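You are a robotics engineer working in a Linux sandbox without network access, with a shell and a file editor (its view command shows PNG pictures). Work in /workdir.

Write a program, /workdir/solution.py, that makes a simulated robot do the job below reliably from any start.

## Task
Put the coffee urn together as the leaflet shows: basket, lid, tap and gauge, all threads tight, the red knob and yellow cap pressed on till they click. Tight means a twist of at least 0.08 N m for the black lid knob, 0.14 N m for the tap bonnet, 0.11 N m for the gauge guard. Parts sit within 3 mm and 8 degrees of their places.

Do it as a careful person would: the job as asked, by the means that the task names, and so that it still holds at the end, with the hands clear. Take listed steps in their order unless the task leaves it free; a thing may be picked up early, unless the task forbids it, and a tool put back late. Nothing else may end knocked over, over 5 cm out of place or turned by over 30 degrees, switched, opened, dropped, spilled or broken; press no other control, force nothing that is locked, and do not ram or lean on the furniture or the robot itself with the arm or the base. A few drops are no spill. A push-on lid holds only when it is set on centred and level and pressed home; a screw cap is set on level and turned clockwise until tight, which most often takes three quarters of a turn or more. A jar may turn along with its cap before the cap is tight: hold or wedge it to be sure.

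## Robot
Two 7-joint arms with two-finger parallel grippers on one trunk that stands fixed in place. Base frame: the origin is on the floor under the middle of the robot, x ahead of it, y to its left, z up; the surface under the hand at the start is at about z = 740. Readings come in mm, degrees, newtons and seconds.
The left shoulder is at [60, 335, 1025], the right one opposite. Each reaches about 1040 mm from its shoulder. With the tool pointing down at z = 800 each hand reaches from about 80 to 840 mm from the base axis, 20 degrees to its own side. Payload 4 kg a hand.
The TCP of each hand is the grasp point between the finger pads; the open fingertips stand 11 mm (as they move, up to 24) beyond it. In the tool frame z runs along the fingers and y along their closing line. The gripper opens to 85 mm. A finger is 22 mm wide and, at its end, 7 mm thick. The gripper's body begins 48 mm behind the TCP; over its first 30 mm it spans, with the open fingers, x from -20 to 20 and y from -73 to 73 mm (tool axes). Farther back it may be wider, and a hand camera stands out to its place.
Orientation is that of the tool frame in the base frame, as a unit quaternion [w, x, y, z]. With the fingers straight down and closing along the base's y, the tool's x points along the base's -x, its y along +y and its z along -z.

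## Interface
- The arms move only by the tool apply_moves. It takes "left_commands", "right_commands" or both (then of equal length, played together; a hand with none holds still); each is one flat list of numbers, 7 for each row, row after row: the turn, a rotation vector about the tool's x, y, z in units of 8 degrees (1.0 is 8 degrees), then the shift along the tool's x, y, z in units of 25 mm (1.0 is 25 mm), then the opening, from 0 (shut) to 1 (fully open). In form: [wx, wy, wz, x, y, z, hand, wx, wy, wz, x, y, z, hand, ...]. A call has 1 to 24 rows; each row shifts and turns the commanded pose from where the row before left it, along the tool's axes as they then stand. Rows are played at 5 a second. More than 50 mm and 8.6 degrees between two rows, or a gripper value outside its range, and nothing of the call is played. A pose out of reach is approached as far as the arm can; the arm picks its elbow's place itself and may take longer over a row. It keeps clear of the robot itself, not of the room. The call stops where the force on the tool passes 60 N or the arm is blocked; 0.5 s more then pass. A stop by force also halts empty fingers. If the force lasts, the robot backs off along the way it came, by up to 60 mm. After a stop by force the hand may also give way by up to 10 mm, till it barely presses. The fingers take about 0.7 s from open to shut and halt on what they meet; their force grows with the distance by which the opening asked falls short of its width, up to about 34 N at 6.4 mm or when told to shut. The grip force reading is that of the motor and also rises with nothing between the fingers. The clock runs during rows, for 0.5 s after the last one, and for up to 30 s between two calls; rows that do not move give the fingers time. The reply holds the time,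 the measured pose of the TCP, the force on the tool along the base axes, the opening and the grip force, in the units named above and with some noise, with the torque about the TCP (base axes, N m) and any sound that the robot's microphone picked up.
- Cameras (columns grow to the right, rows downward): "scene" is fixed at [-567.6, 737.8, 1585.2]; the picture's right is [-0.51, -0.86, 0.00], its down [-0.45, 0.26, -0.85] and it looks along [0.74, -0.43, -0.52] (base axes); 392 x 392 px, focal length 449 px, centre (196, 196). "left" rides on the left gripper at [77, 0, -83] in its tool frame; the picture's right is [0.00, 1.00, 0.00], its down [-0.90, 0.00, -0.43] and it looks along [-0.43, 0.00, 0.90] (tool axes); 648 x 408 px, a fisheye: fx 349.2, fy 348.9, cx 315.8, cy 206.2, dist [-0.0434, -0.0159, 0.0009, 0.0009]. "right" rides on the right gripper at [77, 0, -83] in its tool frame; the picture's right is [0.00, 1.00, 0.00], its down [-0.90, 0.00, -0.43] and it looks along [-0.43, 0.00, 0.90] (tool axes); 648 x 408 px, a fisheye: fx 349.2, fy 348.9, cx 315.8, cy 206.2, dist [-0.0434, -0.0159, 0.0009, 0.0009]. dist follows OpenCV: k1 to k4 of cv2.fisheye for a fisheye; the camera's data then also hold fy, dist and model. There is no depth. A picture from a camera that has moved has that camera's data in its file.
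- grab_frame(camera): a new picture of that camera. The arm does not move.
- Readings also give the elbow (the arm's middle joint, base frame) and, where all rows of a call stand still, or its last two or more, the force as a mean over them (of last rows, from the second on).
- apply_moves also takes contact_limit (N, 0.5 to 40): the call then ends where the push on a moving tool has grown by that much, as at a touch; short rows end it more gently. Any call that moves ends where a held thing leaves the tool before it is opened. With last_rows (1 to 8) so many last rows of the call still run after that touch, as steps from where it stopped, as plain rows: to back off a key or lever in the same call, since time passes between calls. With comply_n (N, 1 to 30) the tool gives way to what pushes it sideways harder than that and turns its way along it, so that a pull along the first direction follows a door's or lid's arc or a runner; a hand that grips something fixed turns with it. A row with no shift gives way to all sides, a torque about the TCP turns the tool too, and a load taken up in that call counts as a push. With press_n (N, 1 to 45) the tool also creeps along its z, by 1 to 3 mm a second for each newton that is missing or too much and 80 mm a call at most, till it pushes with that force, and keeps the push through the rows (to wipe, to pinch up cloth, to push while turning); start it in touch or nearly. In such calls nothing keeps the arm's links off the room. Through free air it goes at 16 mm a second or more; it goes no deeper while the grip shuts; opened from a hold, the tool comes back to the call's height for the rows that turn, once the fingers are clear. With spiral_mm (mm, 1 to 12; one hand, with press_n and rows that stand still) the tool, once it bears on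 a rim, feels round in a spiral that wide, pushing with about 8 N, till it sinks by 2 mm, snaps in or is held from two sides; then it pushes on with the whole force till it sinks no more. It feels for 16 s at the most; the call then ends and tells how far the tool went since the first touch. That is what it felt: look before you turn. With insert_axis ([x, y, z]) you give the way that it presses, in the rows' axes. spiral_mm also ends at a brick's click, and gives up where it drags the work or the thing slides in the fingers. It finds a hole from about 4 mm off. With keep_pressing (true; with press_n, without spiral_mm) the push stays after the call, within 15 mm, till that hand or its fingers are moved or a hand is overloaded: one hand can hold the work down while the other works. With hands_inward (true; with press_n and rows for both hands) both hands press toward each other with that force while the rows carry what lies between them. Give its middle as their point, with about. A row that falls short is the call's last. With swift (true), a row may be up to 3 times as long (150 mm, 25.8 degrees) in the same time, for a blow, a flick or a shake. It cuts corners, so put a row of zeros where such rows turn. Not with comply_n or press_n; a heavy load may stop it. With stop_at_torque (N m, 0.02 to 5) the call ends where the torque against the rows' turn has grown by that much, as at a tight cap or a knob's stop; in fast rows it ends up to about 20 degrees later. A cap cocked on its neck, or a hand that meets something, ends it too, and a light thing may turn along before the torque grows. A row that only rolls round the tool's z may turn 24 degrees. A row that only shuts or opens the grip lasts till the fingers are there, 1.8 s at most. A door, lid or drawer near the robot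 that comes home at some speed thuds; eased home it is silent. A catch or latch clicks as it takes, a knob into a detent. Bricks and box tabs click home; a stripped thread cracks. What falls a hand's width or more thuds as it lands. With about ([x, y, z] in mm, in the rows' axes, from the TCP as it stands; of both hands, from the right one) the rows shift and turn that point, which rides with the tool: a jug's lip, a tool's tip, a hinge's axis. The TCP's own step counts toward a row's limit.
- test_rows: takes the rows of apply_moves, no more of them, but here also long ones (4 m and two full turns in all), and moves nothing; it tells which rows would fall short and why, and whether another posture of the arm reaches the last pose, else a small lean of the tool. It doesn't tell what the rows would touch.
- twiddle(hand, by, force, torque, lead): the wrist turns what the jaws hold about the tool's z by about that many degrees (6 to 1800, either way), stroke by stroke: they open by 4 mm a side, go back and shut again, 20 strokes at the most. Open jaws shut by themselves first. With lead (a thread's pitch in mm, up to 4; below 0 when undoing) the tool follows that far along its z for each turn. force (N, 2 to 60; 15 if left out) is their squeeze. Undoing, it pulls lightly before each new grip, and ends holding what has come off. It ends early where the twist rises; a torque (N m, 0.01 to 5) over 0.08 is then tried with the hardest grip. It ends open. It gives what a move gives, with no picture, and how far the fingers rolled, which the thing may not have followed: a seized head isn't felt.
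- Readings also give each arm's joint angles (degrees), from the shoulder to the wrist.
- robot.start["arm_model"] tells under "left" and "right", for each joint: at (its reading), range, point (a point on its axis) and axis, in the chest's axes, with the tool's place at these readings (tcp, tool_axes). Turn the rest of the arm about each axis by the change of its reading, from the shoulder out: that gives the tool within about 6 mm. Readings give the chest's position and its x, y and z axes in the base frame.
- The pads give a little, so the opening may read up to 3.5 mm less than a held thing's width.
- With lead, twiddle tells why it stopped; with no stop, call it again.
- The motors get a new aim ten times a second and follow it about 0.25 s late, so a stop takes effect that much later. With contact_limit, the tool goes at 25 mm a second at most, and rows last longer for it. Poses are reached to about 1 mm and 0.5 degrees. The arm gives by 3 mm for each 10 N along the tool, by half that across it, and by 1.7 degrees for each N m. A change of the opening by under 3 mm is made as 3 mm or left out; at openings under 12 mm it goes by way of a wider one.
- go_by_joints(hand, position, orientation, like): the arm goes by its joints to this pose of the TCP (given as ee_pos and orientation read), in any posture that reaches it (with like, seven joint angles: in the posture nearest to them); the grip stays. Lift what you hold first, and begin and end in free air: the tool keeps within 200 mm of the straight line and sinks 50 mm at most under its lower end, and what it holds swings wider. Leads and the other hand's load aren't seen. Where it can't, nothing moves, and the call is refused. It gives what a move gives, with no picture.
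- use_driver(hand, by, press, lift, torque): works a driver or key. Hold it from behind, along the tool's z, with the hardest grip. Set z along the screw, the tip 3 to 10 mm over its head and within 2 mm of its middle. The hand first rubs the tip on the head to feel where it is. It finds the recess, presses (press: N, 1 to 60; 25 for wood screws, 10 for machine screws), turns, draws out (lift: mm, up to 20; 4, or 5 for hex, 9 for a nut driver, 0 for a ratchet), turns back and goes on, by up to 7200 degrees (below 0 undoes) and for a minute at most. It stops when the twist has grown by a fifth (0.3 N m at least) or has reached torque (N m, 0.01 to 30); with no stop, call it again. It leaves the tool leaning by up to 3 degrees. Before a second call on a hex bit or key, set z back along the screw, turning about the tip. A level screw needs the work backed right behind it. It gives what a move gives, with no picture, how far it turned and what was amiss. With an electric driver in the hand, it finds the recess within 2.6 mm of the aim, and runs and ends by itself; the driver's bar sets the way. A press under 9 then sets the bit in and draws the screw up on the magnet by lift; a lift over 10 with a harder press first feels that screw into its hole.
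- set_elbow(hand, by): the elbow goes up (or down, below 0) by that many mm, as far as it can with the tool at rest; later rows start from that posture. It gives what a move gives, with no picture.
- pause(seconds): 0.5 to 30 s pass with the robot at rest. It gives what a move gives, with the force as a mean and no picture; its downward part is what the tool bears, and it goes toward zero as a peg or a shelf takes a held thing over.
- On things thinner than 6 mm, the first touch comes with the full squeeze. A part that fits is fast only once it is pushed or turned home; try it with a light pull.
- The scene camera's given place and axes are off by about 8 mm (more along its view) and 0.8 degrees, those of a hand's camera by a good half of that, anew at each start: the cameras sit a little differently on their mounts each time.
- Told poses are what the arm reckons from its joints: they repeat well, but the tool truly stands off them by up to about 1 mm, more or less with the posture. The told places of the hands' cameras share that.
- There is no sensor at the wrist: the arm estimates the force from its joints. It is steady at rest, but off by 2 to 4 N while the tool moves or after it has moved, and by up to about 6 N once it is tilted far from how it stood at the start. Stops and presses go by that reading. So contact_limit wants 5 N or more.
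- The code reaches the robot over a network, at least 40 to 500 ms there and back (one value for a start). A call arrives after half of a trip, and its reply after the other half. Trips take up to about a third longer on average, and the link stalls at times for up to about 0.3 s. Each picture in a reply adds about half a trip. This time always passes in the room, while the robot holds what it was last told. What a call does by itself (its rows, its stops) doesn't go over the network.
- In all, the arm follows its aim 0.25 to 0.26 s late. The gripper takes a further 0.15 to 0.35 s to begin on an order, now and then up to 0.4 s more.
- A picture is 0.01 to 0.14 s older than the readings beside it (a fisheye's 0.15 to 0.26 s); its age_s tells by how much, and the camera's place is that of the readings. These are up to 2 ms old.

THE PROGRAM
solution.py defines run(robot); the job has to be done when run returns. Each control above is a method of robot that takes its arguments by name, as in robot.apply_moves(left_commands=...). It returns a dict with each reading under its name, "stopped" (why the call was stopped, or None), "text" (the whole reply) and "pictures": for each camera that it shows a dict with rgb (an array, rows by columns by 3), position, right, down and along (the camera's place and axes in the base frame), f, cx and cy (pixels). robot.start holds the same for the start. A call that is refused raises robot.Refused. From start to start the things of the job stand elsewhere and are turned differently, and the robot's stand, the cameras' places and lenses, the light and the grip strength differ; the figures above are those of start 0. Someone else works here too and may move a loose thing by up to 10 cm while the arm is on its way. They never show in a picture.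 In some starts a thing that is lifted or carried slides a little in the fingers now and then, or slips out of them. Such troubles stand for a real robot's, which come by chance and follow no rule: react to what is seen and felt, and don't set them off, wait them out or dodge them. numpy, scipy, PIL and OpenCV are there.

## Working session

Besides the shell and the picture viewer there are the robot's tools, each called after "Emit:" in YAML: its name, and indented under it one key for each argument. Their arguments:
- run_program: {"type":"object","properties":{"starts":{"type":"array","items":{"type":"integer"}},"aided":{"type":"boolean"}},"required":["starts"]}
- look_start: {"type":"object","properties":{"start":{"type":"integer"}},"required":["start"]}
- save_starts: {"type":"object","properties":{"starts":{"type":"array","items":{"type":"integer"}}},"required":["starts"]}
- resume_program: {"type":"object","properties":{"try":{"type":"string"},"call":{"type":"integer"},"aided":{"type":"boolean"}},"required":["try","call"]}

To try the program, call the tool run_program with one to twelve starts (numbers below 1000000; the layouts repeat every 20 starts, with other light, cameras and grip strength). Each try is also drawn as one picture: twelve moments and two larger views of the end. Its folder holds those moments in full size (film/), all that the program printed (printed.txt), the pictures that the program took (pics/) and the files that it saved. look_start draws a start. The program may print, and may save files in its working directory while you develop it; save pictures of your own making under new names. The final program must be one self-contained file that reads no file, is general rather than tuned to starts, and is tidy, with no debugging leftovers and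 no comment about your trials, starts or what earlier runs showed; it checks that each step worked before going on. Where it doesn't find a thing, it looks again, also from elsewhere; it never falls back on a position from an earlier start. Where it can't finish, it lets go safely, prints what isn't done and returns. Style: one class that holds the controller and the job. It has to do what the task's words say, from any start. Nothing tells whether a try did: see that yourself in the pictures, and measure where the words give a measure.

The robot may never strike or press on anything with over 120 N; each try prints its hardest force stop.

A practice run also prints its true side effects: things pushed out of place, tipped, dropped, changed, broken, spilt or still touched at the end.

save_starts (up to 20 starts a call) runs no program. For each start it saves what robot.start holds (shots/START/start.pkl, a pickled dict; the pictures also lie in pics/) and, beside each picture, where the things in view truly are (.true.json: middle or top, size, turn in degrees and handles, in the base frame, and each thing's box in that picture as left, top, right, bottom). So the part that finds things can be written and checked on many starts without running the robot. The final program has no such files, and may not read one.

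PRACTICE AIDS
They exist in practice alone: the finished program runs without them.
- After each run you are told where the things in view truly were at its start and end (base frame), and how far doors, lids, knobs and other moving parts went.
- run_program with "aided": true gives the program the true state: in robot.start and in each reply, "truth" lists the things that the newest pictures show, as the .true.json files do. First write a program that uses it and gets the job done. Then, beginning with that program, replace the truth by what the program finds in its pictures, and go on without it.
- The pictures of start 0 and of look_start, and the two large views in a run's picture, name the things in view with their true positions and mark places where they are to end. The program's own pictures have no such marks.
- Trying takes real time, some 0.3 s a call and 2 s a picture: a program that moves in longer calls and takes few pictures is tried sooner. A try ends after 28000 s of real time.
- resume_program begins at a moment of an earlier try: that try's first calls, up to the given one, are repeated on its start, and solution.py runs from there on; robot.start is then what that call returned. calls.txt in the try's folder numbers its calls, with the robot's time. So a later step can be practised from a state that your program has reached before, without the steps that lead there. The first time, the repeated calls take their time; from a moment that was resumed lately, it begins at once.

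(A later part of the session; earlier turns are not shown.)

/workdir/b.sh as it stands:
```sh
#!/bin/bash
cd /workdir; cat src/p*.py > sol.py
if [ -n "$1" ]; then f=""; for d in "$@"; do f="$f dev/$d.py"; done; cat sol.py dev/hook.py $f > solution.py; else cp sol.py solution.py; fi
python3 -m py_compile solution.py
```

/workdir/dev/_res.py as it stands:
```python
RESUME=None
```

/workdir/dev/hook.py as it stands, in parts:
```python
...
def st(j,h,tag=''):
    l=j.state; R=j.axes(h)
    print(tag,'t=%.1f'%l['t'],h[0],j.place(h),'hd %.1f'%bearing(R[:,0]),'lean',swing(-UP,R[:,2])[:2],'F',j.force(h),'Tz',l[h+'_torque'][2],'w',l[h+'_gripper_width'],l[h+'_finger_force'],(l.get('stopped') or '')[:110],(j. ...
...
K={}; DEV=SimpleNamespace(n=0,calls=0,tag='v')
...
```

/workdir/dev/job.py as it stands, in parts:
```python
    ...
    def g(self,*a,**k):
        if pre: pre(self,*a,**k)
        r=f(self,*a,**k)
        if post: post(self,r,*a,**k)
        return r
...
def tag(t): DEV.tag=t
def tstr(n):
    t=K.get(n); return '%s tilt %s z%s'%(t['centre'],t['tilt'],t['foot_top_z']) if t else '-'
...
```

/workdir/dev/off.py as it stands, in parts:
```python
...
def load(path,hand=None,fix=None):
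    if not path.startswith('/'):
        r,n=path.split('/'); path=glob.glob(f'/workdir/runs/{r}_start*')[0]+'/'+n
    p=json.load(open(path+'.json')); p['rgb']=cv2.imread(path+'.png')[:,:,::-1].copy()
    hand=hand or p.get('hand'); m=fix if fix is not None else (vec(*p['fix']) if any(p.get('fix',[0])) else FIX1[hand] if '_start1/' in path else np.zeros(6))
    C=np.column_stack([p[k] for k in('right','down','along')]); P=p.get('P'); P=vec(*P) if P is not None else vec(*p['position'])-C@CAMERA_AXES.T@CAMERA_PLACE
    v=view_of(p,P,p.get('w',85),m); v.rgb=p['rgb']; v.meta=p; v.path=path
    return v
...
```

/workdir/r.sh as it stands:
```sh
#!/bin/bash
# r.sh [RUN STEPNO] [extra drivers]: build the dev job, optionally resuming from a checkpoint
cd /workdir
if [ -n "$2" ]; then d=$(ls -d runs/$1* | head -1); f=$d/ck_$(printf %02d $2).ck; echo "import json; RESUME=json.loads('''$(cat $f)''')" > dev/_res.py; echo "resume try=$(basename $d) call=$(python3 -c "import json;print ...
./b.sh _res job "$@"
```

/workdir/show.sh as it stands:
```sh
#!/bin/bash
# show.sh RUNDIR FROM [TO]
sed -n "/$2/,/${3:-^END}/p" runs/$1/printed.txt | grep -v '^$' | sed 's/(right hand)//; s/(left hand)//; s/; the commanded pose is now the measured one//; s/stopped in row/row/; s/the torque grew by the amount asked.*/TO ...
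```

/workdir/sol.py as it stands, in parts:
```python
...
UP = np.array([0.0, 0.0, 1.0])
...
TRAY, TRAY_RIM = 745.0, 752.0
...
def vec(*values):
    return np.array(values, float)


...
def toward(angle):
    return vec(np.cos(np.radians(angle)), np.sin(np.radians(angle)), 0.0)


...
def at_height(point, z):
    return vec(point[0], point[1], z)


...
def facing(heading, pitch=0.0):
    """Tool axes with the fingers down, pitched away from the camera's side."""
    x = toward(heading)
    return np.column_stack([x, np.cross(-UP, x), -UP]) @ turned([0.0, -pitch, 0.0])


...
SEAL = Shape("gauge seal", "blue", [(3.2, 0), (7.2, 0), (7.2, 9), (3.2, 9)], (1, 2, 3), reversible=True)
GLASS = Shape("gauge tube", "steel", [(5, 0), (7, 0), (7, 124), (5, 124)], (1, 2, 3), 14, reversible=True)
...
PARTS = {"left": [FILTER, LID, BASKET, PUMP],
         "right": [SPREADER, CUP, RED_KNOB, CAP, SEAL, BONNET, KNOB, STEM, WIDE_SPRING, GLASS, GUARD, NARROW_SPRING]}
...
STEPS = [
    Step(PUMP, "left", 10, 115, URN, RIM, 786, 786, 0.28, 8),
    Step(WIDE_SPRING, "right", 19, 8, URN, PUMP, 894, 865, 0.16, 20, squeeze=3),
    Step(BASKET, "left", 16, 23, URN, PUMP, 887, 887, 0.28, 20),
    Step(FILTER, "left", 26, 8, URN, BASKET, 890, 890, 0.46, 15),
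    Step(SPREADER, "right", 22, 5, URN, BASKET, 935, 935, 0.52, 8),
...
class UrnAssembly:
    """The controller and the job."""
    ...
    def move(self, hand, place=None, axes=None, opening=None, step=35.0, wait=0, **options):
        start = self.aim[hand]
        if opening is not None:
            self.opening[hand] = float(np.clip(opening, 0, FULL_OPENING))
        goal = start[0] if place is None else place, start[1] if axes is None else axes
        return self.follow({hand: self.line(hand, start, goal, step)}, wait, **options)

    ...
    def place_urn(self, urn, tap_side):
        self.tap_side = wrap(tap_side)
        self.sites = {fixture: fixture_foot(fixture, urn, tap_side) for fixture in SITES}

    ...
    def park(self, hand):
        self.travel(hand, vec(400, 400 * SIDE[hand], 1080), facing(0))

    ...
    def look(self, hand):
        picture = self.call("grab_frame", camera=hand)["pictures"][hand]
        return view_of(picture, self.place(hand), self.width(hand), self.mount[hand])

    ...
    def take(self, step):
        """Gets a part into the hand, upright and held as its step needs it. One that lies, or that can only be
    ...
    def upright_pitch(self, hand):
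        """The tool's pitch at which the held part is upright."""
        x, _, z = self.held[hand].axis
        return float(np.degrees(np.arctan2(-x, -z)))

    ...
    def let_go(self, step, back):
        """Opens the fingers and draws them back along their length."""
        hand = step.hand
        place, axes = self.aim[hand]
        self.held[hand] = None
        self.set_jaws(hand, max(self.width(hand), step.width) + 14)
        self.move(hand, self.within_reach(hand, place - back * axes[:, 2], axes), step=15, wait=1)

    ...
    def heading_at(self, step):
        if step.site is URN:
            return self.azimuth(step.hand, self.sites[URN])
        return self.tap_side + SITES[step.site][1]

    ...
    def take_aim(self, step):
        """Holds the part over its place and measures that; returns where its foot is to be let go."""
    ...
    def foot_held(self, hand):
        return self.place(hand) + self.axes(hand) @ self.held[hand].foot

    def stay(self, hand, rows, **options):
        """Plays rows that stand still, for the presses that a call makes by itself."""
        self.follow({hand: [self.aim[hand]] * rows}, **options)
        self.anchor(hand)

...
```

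```bash
cd /workdir; ls runs | tail -50 | tr '\n' ' '; for d in runs/032_* runs/037_*; do n=$(basename $d); echo "## $n"; W=130 ./show.sh $n '^== gauge seal' '^== gauge cap' | grep -E 'lower gauge|SEATED|UNFIN|again' | sed 's/t=[0-9.]* r \[[^]]*\] hd [-0-9.]* //; s/Tz.*//' | cut -c1-100; done 2>/dev/null | head -230
```

```text
032_start81 032_start82 032_start84 032_start85 032_start87 032_start89 032_start91 032_start92 032_start93 032_start95 032_start97 032_start98 033_start92 034_start86 034_start88 034_start92 034_start95 035_start86 035_start87 035_start88 035_start89 035_start92 035_start95 036_start86 036_start88 036_start89 037_start100 037_start103 037_start106 037_start108 037_start109 037_start110 037_start112 037_start114 037_start115 037_start116 037_start118 037_start119 038_start120 038_start122 038_start124 038_start126 038_start127 038_start129 038_start132 038_start133 038_start134 038_start136 038_start137 038_start138 ## 032_start81
## 032_start82
 lower gauge seal [ 0.47 -0.2 0.6 ] F [-0.2 0.2 5. ] 
 SEATED gauge seal [517.0, -67.0, 816.0] z[812.0, 821.0] want 812
 lower gauge tube [0.58 0.25 0.1 ] F [0.6 0.4 1.1] 
 SEATED gauge tube [517.0, -67.0, 883.0] z[821.0, 945.0] want 821
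 lower gauge guard [0.48 1.3 3. ] F [0.2 1.7 1. ] 
 lower gauge guard [ 0.08 -1.3 0.1 ] F [ 0.5 -1.2 6.6] 
 SEATED gauge guard [517.0, -68.0, 887.0] z[821.0, 952.0] want 821.5
## 032_start84
 lower gauge seal [ 0.89 -0.08 0.98] F [-3.4 0.8 1.6] 
 SEATED gauge seal [522.0, -93.0, 816.0] z[812.0, 821.0] want 812
 lower gauge tube [ 0.68 0.53 -0.1 ] F [-0.4 -0.9 5.6] 
 SEATED gauge tube [522.0, -93.0, 883.0] z[821.0, 945.0] want 821
 lower gauge guard [ 0.24 -1.54 0.2 ] F [-0.8 -2.1 2.8] 
 SEATED gauge guard [522.0, -93.0, 887.0] z[821.0, 952.0] want 821.5
## 032_start85
 lower gauge seal [-0.15 -0.53 1.21] F [ 2. -1.9 0.2] 
 SEATED gauge seal [523.0, -168.0, 816.0] z[812.0, 821.0] want 812
 lower gauge tube [ 0.15 1. -0.4 ] F [-0.3 -1.3 0.8] 
 SEATED gauge tube [523.0, -166.0, 883.0] z[821.0, 945.0] want 821
 lower gauge guard [0.85 0.25 2.5 ] F [ 1.9 -0.7 -0.5] 
 lower gauge guard [-1.64 0.85 2.8 ] F [ 1.7 -1.3 0. ] 
 lower gauge guard [ 0.69 -1.09 -0.1 ] F [-0.2 -4.5 4.9] 
 SEATED gauge guard [524.0, -168.0, 887.0] z[821.0, 952.0] want 821.5
## 032_start87
 lower gauge seal [ 0.76 0.03 -0.8 ] F [-1.4 -0.8 4.8] 
 SEATED gauge seal [517.0, -65.0, 816.0] z[812.0, 821.0] want 812
 lower gauge tube [ 0.38 -0.11 -0.3 ] F [-1.2 -1.2 0.6] 
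 SEATED gauge tube [516.0, -65.0, 883.0] z[821.0, 945.0] want 821
 lower gauge guard [-0.51 -1.12 0.2 ] F [-1. -1.3 1.1] 
 SEATED gauge guard [516.0, -65.0, 887.0] z[821.0, 952.0] want 821.5
## 032_start89
 lower gauge seal [-0.08 -0.4 1.1 ] F [-1.1 0.7 -1.5] 
 SEATED gauge seal [527.0, -146.0, 816.0] z[812.0, 821.0] want 812
 lower gauge tube [ 0.81 0.23 -0.1 ] F [ 0.4 -0.2 2.6] 
 SEATED gauge tube [528.0, -146.0, 883.0] z[821.0, 945.0] want 821
 lower gauge guard [ 0.42 -1.06 0. ] F [-2.7 -3.7 1.8] 
 SEATED gauge guard [528.0, -146.0, 887.0] z[821.0, 952.0] want 821.5
## 032_start91
 lower gauge seal [ 0.55 -0.11 2.31] F [0.5 1.9 1.5] 
 lower gauge seal [ 0.26 -0.29 2.5 ] F [-1.5 2.4 7.9] 
 lower gauge seal [ 0.14 -0.24 2.5 ] F [-0.3 2.9 0.3] 
 lower gauge seal [ 0.27 -0.36 2.49] F [-0.1 2.1 0.4] 
 lower gauge seal [-0.22 -0.35 2.5 ] F [ 1.8 3.6 -0.7] 
 lower gauge seal [-1.92 -1.5 0.7 ] F [-2.2 1. 4.9] 
 SEATED gauge seal [523.0, -50.0, 816.0] z[812.0, 821.0] want 812
 lower gauge tube [ 0.13 -0.2 0.3 ] F [-1.6 0.8 1.1] 
 SEATED gauge tube [524.0, -50.0, 883.0] z[821.0, 945.0] want 821
 lower gauge guard [ 0.31 -1.09 0.2 ] F [-2.5 0.2 2.9] 
 SEATED gauge guard [525.0, -49.0, 887.0] z[821.0, 952.0] want 821.5
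## 032_start92
 lower gauge seal [ 0.92 -0.01 0.4 ] F [-0.9 0.5 2. ] 
 SEATED gauge seal [524.0, -116.0, 816.0] z[812.0, 821.0] want 812
 lower gauge tube [ 0.14 0.58 -0.1 ] F [1.1 2.3 1.1] 
 SEATED gauge tube [523.0, -115.0, 883.0] z[821.0, 945.0] want 821
gauge guard: something is in the fingers' way at the gauge guard; trying again
gauge guard: something is in the fingers' way at the gauge guard; trying again
gauge guard: something is in the fingers' way at the gauge guard; trying again
gauge guard: something is in the fingers' way at the gauge guard; trying again
gauge guard: something is in the fingers' way at the gauge guard; trying again
gauge guard: something is in the fingers' way at the gauge guard; trying again
gauge guard: something is in the fingers' way at the gauge guard; trying again
gauge guard: something is in the fingers' way at the gauge guard; trying again
UNFINISHED the gauge guard could not be fitted
## 032_start93
 lower gauge seal [ 0.95 -0.18 -0.12] F [ 0.2 -1.8 0.3] 
 SEATED gauge seal [526.0, -115.0, 816.0] z[812.0, 821.0] want 812
 lower gauge tube [ 0.82 0.86 -0.2 ] F [-1.6 -3. 3.1] 
 SEATED gauge tube [526.0, -114.0, 883.0] z[821.0, 945.0] want 821
 lower gauge guard [ 0.82 -1.95 0.6 ] F [-0.9 -1.9 0.1] 
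 SEATED gauge guard [526.0, -115.0, 887.0] z[821.0, 952.0] want 821.5
## 032_start95
## 032_start97
 lower gauge seal [ 0.04 -0.1 0.37] F [-3. -1. 1.] 
 SEATED gauge seal [524.0, -143.0, 816.0] z[812.0, 821.0] want 812
 lower gauge tube [ 0.56 -0.16 0.1 ] F [-3.3 -0.1 3.6] 
 SEATED gauge tube [524.0, -144.0, 883.0] z[821.0, 945.0] want 821
 lower gauge guard [ 0.8 -0.27 0.2 ] F [-3.7 -1.2 -0.2] 
 SEATED gauge guard [524.0, -144.0, 887.0] z[821.0, 952.0] want 821.5
## 032_start98
 lower gauge seal [0.42 0.64 1.78] F [-1.1 1.6 0.9] 
 SEATED gauge seal [518.0, -119.0, 833.0] tilt 6 z[827.0, 838.0] want 812
 lower gauge tube [-0.74 -0.56 16.4 ] F [ 0.1 0.5 -0.3] 
 lower gauge tube [ 1.68 1.47 15.6 ] F [-1. -1.2 -0.9] 
 lower gauge tube [ 1.96 0.24 13.8 ] F [-1. 0.3 0.7] 
 lower gauge tube [ 1.35 2.19 13.2 ] F [-3.5 -1.1 0.7] 
 lower gauge tube [-0.69 0.15 12.5 ] F [ 0.3 -2. 1.8] 
 lower gauge tube [ 1.02 0.09 12.4 ] F [-3. -1.5 3. ] 
 lower gauge tube [ 0.4 -0.97 12.3 ] F [-0.9 -0.9 1. ] 
 lower gauge tube [-0.26 1.78 12.4 ] F [-0.8 0.9 -1.3] 
 lower gauge tube [ 3.77 1.25 11.8 ] F [-0.3 -1.3 -0.3] 
 lower gauge tube [ 0.91 2.19 11.8 ] F [-2. -0.7 4.3] 
 lower gauge tube [-1.48 2.93 11.6 ] F [-0.5 -0.3 0.6] 
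 lower gauge tube [-2.35 1.56 11.5 ] F [-0.1 -0.5 0.2] 
 lower gauge tube [-0.06 -1.54 11.2 ] F [-0.1 0.3 0. ] 
 lower gauge tube [ 0.9 -1.02 11.1 ] F [-0.5 -1.4 1.1] 
gauge tube: the gauge tube does not go into its place; trying again
 NOT SEATED gauge tube [651.0, -197.0, 807.0] z[745.0, 869.0] want 821
 lower gauge tube [ 0.49 -0.01 11.9 ] F [-2.7 -2.1 0.2] 
 lower gauge tube [-0.81 0.09 12. ] F [-1.8 0.5 0.6] 
 lower gauge tube [ 0.69 0.09 11.6 ] F [-0.9 0.4 1.3] 
 lower gauge tube [-0.11 0.79 11.5 ] F [-1.8 -0.2 -0.3] 
 lower gauge tube [-1.61 -0.21 11.2 ] F [-1.3 -2.2 3. ] 
 lower gauge tube [-0.79 -0.78 11.2 ] F [-2.3 -0.5 0.9] 
 lower gauge tube [ 0.62 0.1 11. ] F [-2.4 -0.7 0. ] 
 lower gauge tube [-1.18 -0.2 10.8 ] F [-1.2 -0.8 -0.9] 
 lower gauge tube [ 2.73 0.53 10.6 ] F [-1.9 0.8 1.3] 
 lower gauge tube [-0.28 2.2 10.5 ] F [-0.9 -2.7 1.4] 
 lower gauge tube [-1.88 1.1 10.3 ] F [-2.9 0.2 -1.1] 
 lower gauge tube [-2.17 0.73 10.3 ] F [-2. 0.2 1.3] 
 lower gauge tube [-1.52 -2.95 10.31] F [-1.1 -0.4 -0.1] 
 lower gauge tube [ 0.77 -1.17 10. ] F [-1.7 -0.2 0.4] 
gauge tube: the gauge tube does not go into its place; trying again
 NOT SEATED gauge tube [651.0, -197.0, 807.0] z[745.0, 869.0] want 821
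 lower gauge tube [-0.53 -0.44 10.1 ] F [-1.9 -1. 0.5] 
 lower gauge tube [ 0.67 0.16 10. ] F [-1. 0.5 0.6] 
 lower gauge tube [-0.9 1.05 9.91] F [-0.8 0.2 0. ] 
 lower gauge tube [-0.73 1.05 9.7 ] F [-0.4 0.1 0.2] 
 lower gauge tube [-2. 1.05 9.41] F [-2.6 -1.1 1.7] 
 lower gauge tube [-0.73 -0.84 9.2 ] F [-1.1 -1.9 1.1] 
 lower gauge tube [-0.1 -0.51 8.9 ] F [-1.6 -1. 0.3] 
 lower gauge tube [-0.53 0.6 9.31] F [-2.2 -1.2 0.9] 
 lower gauge tube [2.17 0.16 9. ] F [-1.5 0.5 0.5] 
 lower gauge tube [0.87 1.96 8.5 ] F [-1.5 -0.6 -0.2] 
 lower gauge tube [-2.26 1.97 8.41] F [-0.9 -0.9 0.6] 
 lower gauge tube [-0.87 0.42 8.21] F [-1. -1.4 0.3] 
 lower gauge tube [-1.33 -1.54 8.4 ] F [-1.4 -1.2 -0.3] 
 lower gauge tube [ 0.87 -2.44 8.2 ] F [-0.1 -0.5 0.5] 
gauge tube: the gauge tube does not go into its place; trying again
 NOT SEATED gauge tube [651.0, -199.0, 807.0] z[745.0, 869.0] want 821
 lower gauge tube [ 0.07 -0.25 6.15] F [-1. -1.8 0.4] 
 lower gauge tube [-0.11 0.2 6.05] F [-1.1 -1.4 -0.9] 
 lower gauge tube [0.97 0.45 5.95] F [-0.3 -1.6 0.9] 
 lower gauge tube [1.37 1.62 5.75] F [-2.5 -1.8 0.6] 
 lower gauge tube [-1.68 0.27 5.75] F [-2.5 0.1 1.5] 
 lower gauge tube [ 0.12 -1.53 5.65] F [-2.5 -0.5 0.8] 
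 lower gauge tube [0.61 0.18 5.55] F [-2.7 -0.9 -0.9] 
 lower gauge tube [-0.04 -0.67 5.35] F [-2.4 -1.2 -0.6] 
 lower gauge tube [3.16 0.26 5.95] F [-0.8 -1.1 0.9] 
 lower gauge tube [2.18 0.63 5.15] F [-1.9 0.5 1.6] 
 lower gauge tube [-0.75 1.54 4.95] F [-1.4 -1.9 0. ] 
 lower gauge tube [-0.95 -0.66 4.65] F [-3. -1.5 0.2] 
 lower gauge tube [-0.75 -1.6 4.55] F [-0.8 -1. 0.5] 
 lower gauge tube [ 1.55 -2.5 4.65] F [-0.9 0.1 0.6] 
gauge tube: the gauge tube does not go into its place; trying again
 NOT SEATED gauge tube [648.0, -196.0, 807.0] tilt 1 z[745.0, 869.0] want 821
 lower gauge tube [-0.03 0.04 7.5 ] F [-1.9 -2.1 0.8] 
 lower gauge tube [ 0.33 -0.19 7.3 ] F [-1.1 -0.9 0.5] 
 lower gauge tube [ 1.08 -0.17 7. ] F [-0.8 -1.9 -0.5] 
 lower gauge tube [0.39 1.95 6.8 ] F [ 0.7 -1. -0.4] 
 lower gauge tube [-0.01 -0.64 6.6 ] F [-0.5 0.3 -0.8] 
 lower gauge tube [ 0.11 -1.14 6.6 ] F [-0.9 -1.5 0.3] 
 lower gauge tube [-0.17 -0.24 6.2 ] F [-0.7 -1.8 0.1] 
 lower gauge tube [0.71 0.76 6.2 ] F [-0.2 -1. -0.2] 
 lower gauge tube [ 2.09 -0.41 5.7 ] F [-1.3 -2.6 1.7] 
 lower gauge tube [3.48 3.06 8.7 ] F [-2.4 -1. -1.4] 
 lower gauge tube [-0.87 1.71 8.1 ] F [-1.9 -2.2 0.2] 
 lower gauge tube [-0.36 0.67 5.7 ] F [-2.3 0.1 0.6] 
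 lower gauge tube [-0.42 -1.6 5.6 ] F [-2.1 -0.7 0.2] 
 lower gauge tube [ 1.54 -1.23 5.3 ] F [-2.1 0.3 1.8] 
gauge tube: the gauge tube does not go into its place; trying again
 NOT SEATED gauge tube [651.0, -198.0, 807.0] z[745.0, 869.0] want 821
 lower gauge tube [ 0.33 -0.25 5.8 ] F [-1.5 -1.9 -0.9] 
 lower gauge tube [1.03 0.35 5.6 ] F [-1.1 -0.4 -0.4] 
 lower gauge tube [1.94 1.18 5.5 ] F [-2.7 -1.1 0.3] 
 lower gauge tube [0.2 1.02 4.9 ] F [-0.7 -1.8 1.1] 
 lower gauge tube [0.24 0.71 5. ] F [-2.5 0. 1.7] 
 lower gauge tube [1.82 0.26 4.7 ] F [-3. -2.5 0.4] 
 lower gauge tube [-0.72 -0.26 4.7 ] F [-2.3 -0.4 1. ] 
 lower gauge tube [2.23 0.6 4.3 ] F [-1.3 -0.5 0.6] 
 lower gauge tube [2.74 1.49 4. ] F [-2.6 -1.3 0. ] 
 SEATED gauge tube [520.0, -118.0, 887.0] tilt 1 z[825.0, 949.0] want 821
 lower gauge guard [ 1.67 -0.02 2.4 ] F [-1.8 -1.6 0.7] 
 lower gauge guard [-1.83 -1.32 0.3 ] F [-3.9 -3.9 1.6] 
 SEATED gauge guard [519.0, -119.0, 887.0] z[821.0, 952.0] want 821.5
## 037_start100
gauge seal: the gauge seal did not come up; trying again
 lower gauge seal [-0.05 0.38 -0.21] F [-0.2 0.1 1.6] 
 SEATED gauge seal [512.0, -2.0, 816.0] z[812.0, 821.0] want 812
 lower gauge tube [-0.3 0.12 -0.2 ] F [-1.3 -0.2 0.2] 
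 SEATED gauge tube [512.0, -3.0, 883.0] z[821.0, 945.0] want 821
 lower gauge guard [ 0.19 -1.47 0.2 ] F [2.1 2.2 3.4] 
 SEATED gauge guard [512.0, -3.0, 887.0] z[821.0, 952.0] want 821.5
## 037_start103
 lower gauge seal [ 0.69 -0.28 0.71] F [-1.3 -1.2 0.6] 
 SEATED gauge seal [525.0, -65.0, 816.0] z[812.0, 821.0] want 812
 lower gauge tube [-0.34 -0.5 -0.5 ] F [-0.1 0.2 2. ] 
 SEATED gauge tube [524.0, -65.0, 883.0] z[821.0, 945.0] want 821
 lower gauge guard [ 1.16 0.27 45.8 ] F [ 0.4 -1.6 1.1] 
 lower gauge guard [-0.35 -0.01 45. ] F [ 1. -1.1 -2.1] 
 lower gauge guard [ 1.42 0.01 44.8 ] F [ 0.7 -2.1 -0.8] 
 lower gauge guard [-0.92 1.58 44.7 ] F [ 0.8 -0.9 -0.1] 
 lower gauge guard [-1.67 0.67 44.6 ] F [-0.4 -0.9 0.5] 
 lower gauge guard [ 0.4 -2.42 44. ] F [ 1.2 -1.1 -0.9] 
gauge guard: the gauge tube is not where it was; trying again
gauge guard: the gauge tube is not where it was; trying again
 lower gauge guard [ 0.35 0.59 107.1 ] F [ 0.2 -1.7 -1. ] 
 lower gauge guard [ -0.03 -0.46 102.9 ] F [-0.9 -1.5 0.3] 
 lower gauge guard [ 1.68 -1.27 101.9 ] F [ 0.6 -1.3 -2. ] 
 lower gauge guard [-0.96 2.16 82.2 ] F [ 0.3 -0.1 0.9] 
 lower gauge guard [-0.59 -1.63 81.2 ] F [ 0.2 -1.5 -0.5] 
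 lower gauge guard [-0.78 -1.63 81.2 ] F [ 0. -1.5 -0.5] 
 lower gauge guard [ 0.43 -0.14 88.7 ] F [-0.3 -1.2 -0.9] 
 lower gauge guard [-1.05 1.29 88.21] F [ 0.8 -0.8 0.5] 
 lower gauge guard [ 2.39 -0.21 -1.3 ] F [ 0.4 -1.5 0.2] 
gauge guard: the gauge guard is not on its thread; trying again
 NOT SEATED gauge guard [497.0, -169.0, 761.0] tilt 89 z[740.0, 782.0] want 821.5
gauge guard: something is in the fingers' way at the gauge guard; trying again
gauge guard: the gauge tube is not where it was; trying again
gauge guard: the gauge tube is not where it was; trying again
gauge guard: the gauge tube is not where it was; trying again
gauge guard: the gauge tube is not where it was; trying again
UNFINISHED the gauge guard could not be fitted
## 037_start106
 lower gauge seal [ 1.09 -0.2 2.32] F [ 1.6 -1.2 1.2] 
 lower gauge seal [-1.1 0.15 3.08] F [0.7 0.5 2. ] 
 lower gauge seal [ 0.78 -0.95 0.79] F [-1.2 -2.2 8.6] 
 SEATED gauge seal [524.0, -135.0, 830.0] tilt 29 z[822.0, 839.0] want 812
 lower gauge tube [ 0.54 0.99 14.5 ] F [-1.5 -0.7 1.6] 
 lower gauge tube [-0.99 -1.59 15.3 ] F [-0.1 -0.8 3.6] 
 lower gauge tube [ 0.31 -1.49 14.7 ] F [ 0.9 -0.5 3.2] 
 lower gauge tube [ 1.08 2.11 11.91] F [-0.3 -0.3 1.5] 
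 lower gauge tube [-1.74 -0.8 10.7 ] F [ 0.5 -0.9 0.2] 
 lower gauge tube [-0.14 -2.5 9.8 ] F [ 1.4 -0.3 2. ] 
 lower gauge tube [-1.08 0.39 9.3 ] F [ 0.5 -0.1 1.1] 
 lower gauge tube [ 1.22 -0.61 9.2 ] F [-0.4 -0.2 -0.2] 
 lower gauge tube [ 2.09 -0.07 8.6 ] F [-0.2 -2.9 0. ] 
 lower gauge tube [1.9 1.13 7.8 ] F [ 0.8 -1.2 0.6] 
 lower gauge tube [-1.09 2.19 8.7 ] F [ 1.6 -1.1 0.9] 
```

```bash
cd /workdir; for s in 124 132 134 136; do echo "## $s"; grep -E '>>|tamp' runs/038_start$s/printed.txt | cut -c1-150; f=$(ls runs/038_start$s/*released*.json); python3 -c "
import json;d=json.load(open('$f'));print(d['call'],d['t'],d['fix'],d['P'],d['w'],[ (t['name'],t['centre'],t['yaw'],t['tilt']) for t in d['truth'] if 'gauge' in t['name'] or 'urn' in t['name']])"; done; sed -n 1,5p runs/038_start124/calls.txt | cut -c1-200; sed -n 1,200p src/p2_vision.py
```

```text
## 124
  >> shift dir 0 1.3 [ 0.53 -0.9   2.  ]
  >> released [521.0, -89.0, 830.0] tilt 24 z[822.0, 838.0]
   tamp [ 0.4  -0.95  7.95] t=218.4 r [521.6 -91.2 860.4] hd -78.0 lean [9.74 2.  ] F [0.3 0.2 0.9] Tz 0.18 w 0.0 29.8 stopped in row 5 (right hand): 
  >> tamped_4_8 [521.0, -89.0, 830.0] tilt 18 z[823.0, 837.0]
   tamp [ 0.8  -0.85  3.45] t=230.5 r [522.  -91.1 855.9] hd -78.1 lean [9.67 1.9 ] F [-0.5 -1.6  1. ] Tz 0.24 w 0.0 31.9 stopped in row 9 (right hand
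  >> tamped_4_16 [522.0, -90.0, 827.0] tilt 6 z[822.0, 833.0]
   tamp [ 1.03  3.4  11.05] t=242.8 r [520.8 -80.1 863.5] hd -77.6 lean [11.47  1.07] F [ 0.7  0.8 -1.6] Tz 0.24 w 0.0 31.8 stopped in row 7 (right ha
  >> tamped_11_16 [522.0, -90.0, 827.0] tilt 6 z[822.0, 833.0]
105 210.9 [0.39098373792267127, -1.0285346941012554, -2.291280645079156, 0.28794521810465123, -0.0748139518087856, 0.5952583784449258] [524.4, -104.5, 916.8] 28.5 [('coffee urn body', [526.0, 6.0, 847.0], 59.0, 0), ('urn lid', [549.0, 429.0, 766.0], -95.0, 0), ('gauge seal', [521.0, -89.0, 830.0], 173.0, 24), ('gauge tube', [590.0, -281.0, 807.0], -90.0, 0), ('gauge guard', [529.0, -424.0, 753.0], 159.0, 92)]
## 132
  >> shift dir 180 1.6 [-0.22  1.25  2.59]
  >> released [522.0, -115.0, 830.0] tilt 31 z[822.0, 838.0]
   tamp [-0.25  0.46  8.05] t=247.0 r [ 522.3 -114.4  860.5] hd -77.1 lean [9.76 2.49] F [1.9 0.4 0.1] Tz -0.14 w 0.0 25.5 stopped in row 5 (right han
  >> tamped_4_8 [522.0, -115.0, 829.0] tilt 21 z[822.0, 836.0]
   tamp [0.45 0.46 2.05] t=260.9 r [ 523.  -114.4  854.5] hd -77.0 lean [9.82 2.01] F [0.7 0.6 2.1] Tz -0.14 w 0.0 26.6 stopped in row 9 (right hand):
  >> tamped_4_16 [522.0, -114.0, 825.0] tilt 10 z[819.0, 831.0]
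   tamp [ 0.3  -0.56 11.15] t=273.5 r [ 521.3 -108.7  863.6] hd -76.5 lean [10.58  1.73] F [1.4 0.  1.1] Tz -0.15 w 0.0 27.1 stopped in row 7 (right h
  >> tamped_11_16 [522.0, -114.0, 825.0] tilt 10 z[819.0, 831.0]
111 238.9 [-2.5895413647725314, 1.7812409284460458, 7.310854771338809, -0.0928184833851633, -0.18671381639075, 0.12930755760284374] [524.5, -127.2, 917.2] 28.0 [('coffee urn body', [527.0, -19.0, 847.0], 59.0, 0), ('urn lid', [586.0, 376.0, 766.0], 86.0, 0), ('gauge seal', [522.0, -115.0, 830.0], -156.0, 31), ('gauge tube', [590.0, -331.0, 807.0], -90.0, 0), ('gauge guard', [537.0, -386.0, 758.0], 30.0, 92)]
## 134
  >> shift dir 270 1.6 [-1.66 -1.14  3.5 ]
  >> released [520.0, -149.0, 830.0] tilt 20 z[822.0, 837.0]
   tamp [-0.05  0.08  8.55] t=307.1 r [ 519.  -144.6  861. ] hd -76.7 lean [10.18  2.33] F [1.2 0.4 4.3] Tz -0.02 w 0.0 28.1 stopped in row 4 (right h
  >> tamped_8_8 [520.0, -149.0, 830.0] tilt 18 z[822.0, 837.0]
   tamp [ 0.75  0.98 10.75] t=317.6 r [ 519.8 -143.7  863.2] hd -77.1 lean [10.39  1.99] F [2.2 0.8 2.2] Tz 0.19 w 0.0 31.1 stopped in row 7 (right ha
  >> tamped_8_16 [520.0, -149.0, 830.0] tilt 18 z[822.0, 837.0]
   tamp [-0.89 -0.1  12.15] t=328.0 r [ 517.5 -141.9  864.6] hd -77.0 lean [9.79 2.18] F [1.2 0.3 4.9] Tz 0.04 w 0.0 31.0 stopped in row 6 (right hand
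  >> tamped_11_16 [520.0, -149.0, 830.0] tilt 18 z[822.0, 837.0]
165 301.2 [-2.239917404721973, 0.7654392852389278, -1.8183196910184032, -0.34008681332197366, -0.19929049703737217, -0.03721768565646317] [521.4, -162.8, 916.7] 28.3 [('coffee urn body', [524.0, -53.0, 847.0], 60.0, 0), ('urn lid', [565.0, 357.0, 766.0], -100.0, 0), ('gauge seal', [520.0, -149.0, 830.0], -136.0, 20), ('gauge tube', [590.0, -331.0, 807.0], -90.0, 0), ('gauge guard', [546.0, -470.0, 805.0], -2.0, 0)]
## 136
  >> shift dir 90 1.5 [1.83 0.17 2.2 ]
  >> released [522.0, -113.0, 829.0] tilt 24 z[820.0, 837.0]
   tamp [ 0.22 -0.3   6.35] t=207.7 r [ 522.5 -115.   858.8] hd -75.7 lean [9.82 2.54] F [-0.2 -0.8  2.8] Tz -0.07 w 0.0 28.1 stopped in row 6 (right 
  >> tamped_4_8 [522.0, -113.0, 828.0] tilt 21 z[820.0, 836.0]
   tamp [1.32 0.3  3.15] t=219.5 r [ 523.6 -114.4  855.6] hd -75.2 lean [9.69 1.66] F [-0.7  0.1  2.2] Tz 0.0 w 0.0 27.8 stopped in row 9 (right hand)
  >> tamped_4_16 [522.0, -113.0, 827.0] tilt 9 z[821.0, 832.0]
   tamp [ 0.65  1.72 10.25] t=230.4 r [ 521.2 -106.3  862.7] hd -75.2 lean [11.41  2.21] F [-1.   0.8  0.2] Tz -0.1 w 0.0 28.0 stopped in row 7 (right
  >> tamped_11_16 [522.0, -113.0, 827.0] tilt 9 z[821.0, 832.0]
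107 201.1 [4.8675587636329585, -3.293670911360197, -1.3891150675397002, 0.05130414641390011, -0.05331534686678139, 0.061397604616812686] [528.2, -127.7, 915.3] 28.8 [('coffee urn body', [524.0, -17.0, 847.0], 61.0, 0), ('urn lid', [713.0, 367.0, 766.0], -91.0, 0), ('gauge seal', [522.0, -113.0, 829.0], -27.0, 24), ('gauge tube', [740.0, -331.0, 807.0], -90.0, 0), ('gauge guard', [740.0, -391.0, 810.0], -90.0, 0)]
1 2.4 s go_by_joints
2 6.7 s go_by_joints
3 10.8 s apply_moves
4 11.1 s grab_frame
5 13.0 s apply_moves
# -------------------------------------------------------------------- cameras

def view_of(picture, place, opening, mount):
    """A hand camera's picture with the tool's pose and the maps that the searches read."""
    u, _, vt = np.linalg.svd(np.column_stack([picture[key] for key in ("right", "down", "along")]))
    axes = u @ vt @ CAMERA_AXES.T
    view = SimpleNamespace(
        place=(place + np.array(picture["position"]) - axes @ CAMERA_PLACE) / 2, axes=axes, opening=opening,
        focal=vec(picture["f"], picture["fy"]), middle=vec(picture["cx"], picture["cy"]) - 0.5,
        bend=np.array(picture["dist"]), maps={},
        image=cv2.GaussianBlur(np.asarray(picture["rgb"], np.float32), (0, 0), 0.7))
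    mount_camera(view, mount)
    view.free = ~hand_mask(view)
    return view


def mount_camera(view, mount):
    """Places a view's camera; mount is its shift and turn, in the tool's axes, from where it is told."""
    view.eye = view.place + view.axes @ (CAMERA_PLACE + mount[:3])
    view.lens = view.axes @ turned(mount[3:]) @ CAMERA_AXES


def fisheye(view, angle):
    return angle * np.polyval([*view.bend[::-1], 1.0], angle * angle)


def project(view, points):
    q = (points - view.eye) @ view.lens
    off = np.hypot(q[..., 0], q[..., 1]) + 1e-9
    angle = np.minimum(np.arctan2(off, q[..., 2]), 1.4)
    return q[..., :2] * (fisheye(view, angle) / off)[..., None] * view.focal + view.middle


def sight(view, pixels):
    m = (np.asarray(pixels, float) - view.middle) / view.focal
    off = np.linalg.norm(m, axis=-1, keepdims=True) + 1e-9
    angle = off.copy()
    for _ in range(8):
        angle *= off / fisheye(view, angle)
    return np.concatenate([m * np.sin(angle) / off, np.cos(angle)], -1) @ view.lens.T


def on_level(view, pixels, z):
    rays = sight(view, pixels)
    return view.eye + rays * (z - view.eye[2]) / np.minimum(rays[..., 2:], -0.05)


def at_pixels(image, pixels):
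    """An image's values at pixels, zero outside it."""
    u, v = np.moveaxis(np.round(pixels).astype(int), -1, 0)
    within = (u >= 0) & (v >= 0) & (u < image.shape[1]) & (v < image.shape[0])
    values = image[np.where(within, v, 0), np.where(within, u, 0)]
    return values * within.reshape(within.shape + (1,) * (image.ndim - 2))


def fill_hull(mask, pixels):
    hull = cv2.convexHull(np.round(np.clip(pixels, -2000, 2000) * 8).astype(np.int32))
    cv2.fillConvexPoly(mask, hull, 1, shift=3)


def hand_mask(view):
    """The pixels that show the fingers, or lie beyond the lens."""
    mask = np.zeros(view.image.shape[:2], np.uint8)
    tip, gap = fingertip(view.opening), view.opening / 2
    links = [(10, [(gap, tip), (gap + 8, tip), (gap + 15, tip - 10), (gap, tip - 38), (gap + 17, tip - 38)]),
             (14, [(gap + 2, tip - 36), (gap + 17, tip - 33), (gap + 2, tip - 55), (gap + 32, tip - 44),
                   (gap + 34, tip - 58)]),
             (20, [(gap + 2, tip - 46), (gap + 15, tip - 44), (6, -70), (20, -80)]),
             (14, [(gap + 22, tip - 47), (gap + 33, tip - 47), (72, -75), (30, -80)])]
    for half, section in links:
        corners = np.array([(x, y, z) for x in (-half, half) for y, z in section])
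        corners = (corners[:, None] + corners[None]).reshape(-1, 3) / 2
        for side in (-1, 1):
            fill_hull(mask, project(view, view.place + (corners * [1, side, 1]) @ view.axes.T))
    rows, columns = np.indices(mask.shape)
    mask[np.hypot(columns - view.middle[0], rows - view.middle[1]) > 0.95 * view.focal[0]] = 1
    mask[[0, -1]] = mask[:, [0, -1]] = 1
    return cv2.dilate(mask, np.ones((5, 5), np.uint8)) > 0


def edge_map(view):
    """For each pixel, the doubled angle of the edge through it, as a vector of length 1 at clear edges."""
    image = np.sqrt(view.image + 8)
    gx, gy = (cv2.Sobel(image, cv2.CV_32F, dx, 1 - dx, scale=1 / 8) for dx in (1, 0))
    strength = (gx * gx + gy * gy).sum(2)
    floor = 0.02 + 4 * np.median(strength[view.free])
    return np.dstack([(gx * gx - gy * gy).sum(2), 2 * (gx * gy).sum(2)]) / (strength + floor)[..., None]


def detail_map(view):
    """For each pixel, a vector of length 1 where there is fine detail, and of length 0 on a bare floor."""
    image = np.sqrt(view.image + 8)
    fine = cv2.GaussianBlur(((image - cv2.GaussianBlur(image, (0, 0), 1.2)) ** 2).sum(2), (0, 0), 1.2) ** 1.5
    return np.dstack([fine / (fine + (0.012 + 5 * np.median(fine[view.free]) ** (2 / 3)) ** 1.5), 0 * fine])


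def blurred(view, kind, blur):
    """One of those two maps, blurred, and blank where the picture shows the hand."""
    if kind not in view.maps:
        view.maps[kind] = (kind(view) * view.free[..., None]).astype(np.float32)
    if (kind, blur) not in view.maps:
        view.maps[kind, blur] = cv2.GaussianBlur(view.maps[kind], (0, 0), blur)
    return view.maps[kind, blur]


def ramp(values, low, high):
    return np.clip((values - low) / (high - low), 0, 1)


def colour_map(view, colour):
    """How well each pixel fits a colour, from 0 to 1."""
    if colour not in view.maps:
        hue, saturation, value = cv2.split(cv2.cvtColor(view.image / 255, cv2.COLOR_RGB2HSV))
        green = ramp(abs(wrap(hue - 135)), 65, 45) * ramp(saturation, 0.1, 0.22)
        if colour in HUES:
            middle, spread, least = HUES[colour]
            fit = ramp(abs(wrap(hue - middle)), spread + 6, spread) * ramp(saturation, least, least + 0.14)
        else:
            tray = np.median(np.append(saturation[green > 0.9], 0.3))
            plain = (1 - green * ramp(saturation / tray, 0.65, 0.9)) * ramp(saturation, 0.6, 0.4)
            light = value / np.percentile(value[view.free], 70)
            fit = {"green": green, "black": ramp(light, 0.8, 0.62), "white": plain * ramp(light, 0.5, 0.75),
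                   "steel": 0.25 + 0.75 * cv2.dilate(plain * ramp(value, 0.08, 0.2), np.ones((3, 3))),
                   "mirror": np.ones_like(hue)}[colour]
        view.maps[colour] = (fit * view.free).astype(np.float32)
    return view.maps[colour]


def sample(image, pixels):
    """An image's values between pixels, zero outside it."""
    values = cv2.remap(image, pixels.reshape(1, -1, 2).astype(np.float32), None, cv2.INTER_LINEAR)
    return values.reshape(pixels.shape[:-1] + image.shape[2:])


# -------------------------------------------------------------------- turned shapes in a picture

FAINT, CLEAR = 0.2, 0.33
SLIDES = np.eye(6)[:2]
SHIFTS = np.diag([1.0, 1.0, 2.0, 0.0, 0.0, 0.0])[:3]


def frame_about(axis, toward_eye):
    """Axes with z along a shape's axis and x toward the eye."""
    across = toward_eye - (toward_eye @ axis) * axis + vec(1e-6, 2e-6, 3e-6)
    x = unit(across - (across @ axis) * axis)
    return np.column_stack([x, np.cross(axis, x), axis])


def unhidden(shape, points, eye):
    """Which points the shape itself leaves in sight; all is in the shape's own axes."""
    steps = np.geomspace(0.8, 2 * shape.radius + shape.height, 40)[:, None, None]
    path = points + steps * unit(eye - points)
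    cells = np.stack([np.hypot(path[..., 0], path[..., 1]), path[..., 2]], -1) * SECTION_SCALE
    covered = at_pixels(shape.section, cells).any(0)
    return ~covered & (points[:, 2] >= shape.shown_from)


def skin_of(shape, foot, axis, eye):
    """Points of a turned shape's surface that are in sight, as offsets from its foot."""
    frame = frame_about(axis, eye - foot)
    return shape.skin[unhidden(shape, shape.skin, (eye - foot) @ frame)] @ frame.T


def edges_of(shape, foot, axis, eye):
    """Points on the edges that a turned shape shows, as offsets from its foot, and their directions."""
    frame = frame_about(axis, eye - foot)
    eye = (eye - foot) @ frame
    points, tangents = [shape.ring_points], [shape.ring_tangents]
    for (r0, z0), (r1, z1) in zip(shape.profile, shape.profile[1:]):
        if z1 - z0 > 2.5:
            cosine = (r0 + (eye[2] - z0) * (r1 - r0) / (z1 - z0)) / (eye[0] + 1e-6)
            if abs(cosine) < 0.97:
                count = int((z1 - z0) / shape.spacing * eye[0] / np.linalg.norm(eye)) + 1
                share = (np.arange(count)[:, None] + 0.5) / count
                for sine in vec(-1, 1) * np.sqrt(1 - cosine ** 2):
                    low, high = vec(r0 * cosine, r0 * sine, z0), vec(r1 * cosine, r1 * sine, z1)
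                    points.append(low + share * (high - low))
                    tangents.append(unit(high - low) + 0 * share)
    points, tangents = np.concatenate(points), np.concatenate(tangents)
    shown = unhidden(shape, points, eye)
    return points[shown] @ frame.T, tangents[shown] @ frame.T


def outline(view, shape, foot, axis):
    """The pixels round a shape's outline, in turn."""
    round_about = circle(30) @ frame_about(axis, view.eye - foot).T
    rings = project(view, foot + shape.profile[:, :1, None] * round_about + shape.profile[:, 1:, None] * axis)
    corner = rings.min((0, 1)) - 1
    rings = 2 * (rings - corner)
    mask = np.zeros(rings.max((0, 1)).astype(int)[::-1] + 3, np.uint8)
    for low, high in zip(rings, rings[1:]):
        fill_hull(mask, np.concatenate([low, high]))
    return max(cv2.findContours(mask, cv2.RETR_EXTERNAL, cv2.CHAIN_APPROX_NONE)[0], key=len)[:, 0] / 2 + corner


def hide(view, shape, foot, axis):
    """Leaves out of a view what a shape covers."""
    mask = cv2.fillPoly(np.zeros(view.free.shape, np.uint8), [np.round(outline(view, shape, foot, axis)).astype(np.int32)], 1)
    covered = cv2.dilate(mask, np.ones((5, 5), np.uint8)) > 0
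    for image in (view.free, *view.maps.values()):
```

```bash
cd /workdir; cat > dev/mkres.py <<'E'
import sys,glob,json,numpy as np
s=sys.argv[1]; d=json.load(open(glob.glob('runs/038_start%s/*released*.json'%s)[0]))
T={}
for f in sorted(glob.glob('runs/038_start%s/[0-9]*.json'%s)):
    e=json.load(open(f))
    if e['call']<=d['call']:
        for t in e['truth'] or []: T[t['name']]=t
open('dev/_x.py','w').write('X=%r\n'%dict(mount=d['fix'],T={k:v for k,v in T.items()},call=d['call']))
print('038_start'+s,d['call'])
E
cat > dev/epress.py <<'E'
def run(robot):
    j=UrnAssembly(robot); K.update(X['T']); h='right'; S={s.part:s for s in STEPS}; DEV.n=500
    j.mount[h]=vec(*X['mount']); j.opening[h]=28.5; j.origin=vec(*K['water spreader']['centre'][:2])
    u=K['coffee urn body']; j.place_urn(vec(*u['centre'])-35*toward(u['yaw']-90),u['yaw']-90)
    for p in PARTS[h]:
        if p is not SEAL and K[p.name]['tilt']<45: j.loose[p]=(at_height(K[p.name]['centre'],TRAY),UP); j.guesses[p]=[j.loose[p]]
    j.fitted=[S[SEAL]]; s=S[GLASS]
    j.take(s); end=j.take_aim(s); g=j.held[h]
    axes=facing(j.heading_at(s),j.upright_pitch(h)); off=axes@g.foot
    j.move(h,at_height(end,860)-off,axes); j.move(h,at_height(end,843)-off,step=9,wait=1)
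    j.move(h,end-off-3*UP,step=4,contact_limit=6)
    def seen(t):
        st(j,h,'   %s %s'%(t,j.foot_held(h)-end)); tag(t); j.look(h); print('  >>',t,tstr('gauge seal'),tstr('gauge tube'))
    seen('touch')
    for f in (12,20,28,36,45):
        j.stay(h,10,press_n=f); seen('press%d'%f)
        if j.foot_held(h)[2]<end[2]+1.5: break
    j.let_go(s,60); seen('end'); j.park(h); print('END'+'\n'*2500)
E
python3 dev/mkres.py 124; ./r.sh; ./b.sh _res job _x epress
```

```text
038_start124 105
```

Emit:
resume_program:
  try: "038_start124"
  call: 105
  aided: true

```text
start 124: the program crashed; ended at 211 s after 0 calls; force stops 0; side effects: none; picture: runs/039_start124/film.png
truly, at the start (base frame, mm): coffee urn body middle [484.0, 58.0, 847.0], turned -167.0 degrees; pump tube middle [558.0, 285.0, 827.0], turned -95.0 degrees; wide basket spring middle [475.0, -141.0, 756.0], turned -90.0 degrees; coffee basket middle [381.0, 325.0, 769.0], turned -95.0 degrees; mesh filter middle [389.0, 469.0, 756.0], turned -95.0 degrees; water spreader middle [565.0, -176.0, 753.0], turned -90.0 degrees; urn lid middle [549.0, 429.0, 766.0], turned -95.0 degrees; seat cup middle [365.0, -141.0, 754.0], turned -90.0 degrees; tap stem middle [365.0, -206.0, 776.0], turned -90.0 degrees; narrow tap spring middle [316.0, -422.0, 750.0], turned -139.0 degrees; gauge seal middle [398.0, -436.0, 744.0], turned -107.0 degrees; gauge tube middle [590.0, -281.0, 807.0], turned -90.0 degrees; black lid knob middle [533.0, -330.0, 759.0], turned 70.0 degrees; tap bonnet middle [440.0, -201.0, 756.0], turned -90.0 degrees; red tap knob middle [435.0, -266.0, 760.0], turned -90.0 degrees; gauge guard middle [529.0, -424.0, 753.0], turned 159.0 degrees
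truly, at the end (base frame, mm): coffee urn body middle [526.0, 6.0, 847.0], turned 59.0 degrees; pump tube middle [558.0, 285.0, 827.0], turned -95.0 degrees; wide basket spring middle [475.0, -141.0, 756.0], turned -90.0 degrees; coffee basket middle [381.0, 325.0, 769.0], turned -95.0 degrees; mesh filter middle [389.0, 469.0, 756.0], turned -95.0 degrees; water spreader middle [565.0, -176.0, 753.0], turned -90.0 degrees; urn lid middle [549.0, 429.0, 766.0], turned -95.0 degrees; seat cup middle [365.0, -141.0, 754.0], turned -90.0 degrees; tap stem middle [365.0, -206.0, 776.0], turned -90.0 degrees; narrow tap spring middle [316.0, -422.0, 750.0], turned -139.0 degrees; gauge seal middle [521.0, -89.0, 830.0], turned 173.0 degrees; gauge tube middle [590.0, -281.0, 807.0], turned -90.0 degrees; black lid knob middle [533.0, -330.0, 759.0], turned 70.0 degrees; tap bonnet middle [440.0, -201.0, 756.0], turned -90.0 degrees; red tap knob middle [435.0, -266.0, 760.0], turned -90.0 degrees; gauge guard middle [529.0, -424.0, 753.0], turned 159.0 degrees
Traceback (most recent call last):
  File "solution.py", line 1854, in run
    if p is not SEAL and K[p.name]['tilt']<45: j.loose[p]=(at_height(K[p.name]['centre'],TRAY),UP); j.guesses[p]=[j.loose[p]]
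                         ~^^^^^^^^
KeyError: 'gauge cap'
```

```bash
cd /workdir; sed -i "s/if p is not SEAL and K\[p.name\]/if p is not SEAL and p.name in K and K[p.name]/" dev/epress.py; ./b.sh _res job _x epress
```

```text
(no output)
```

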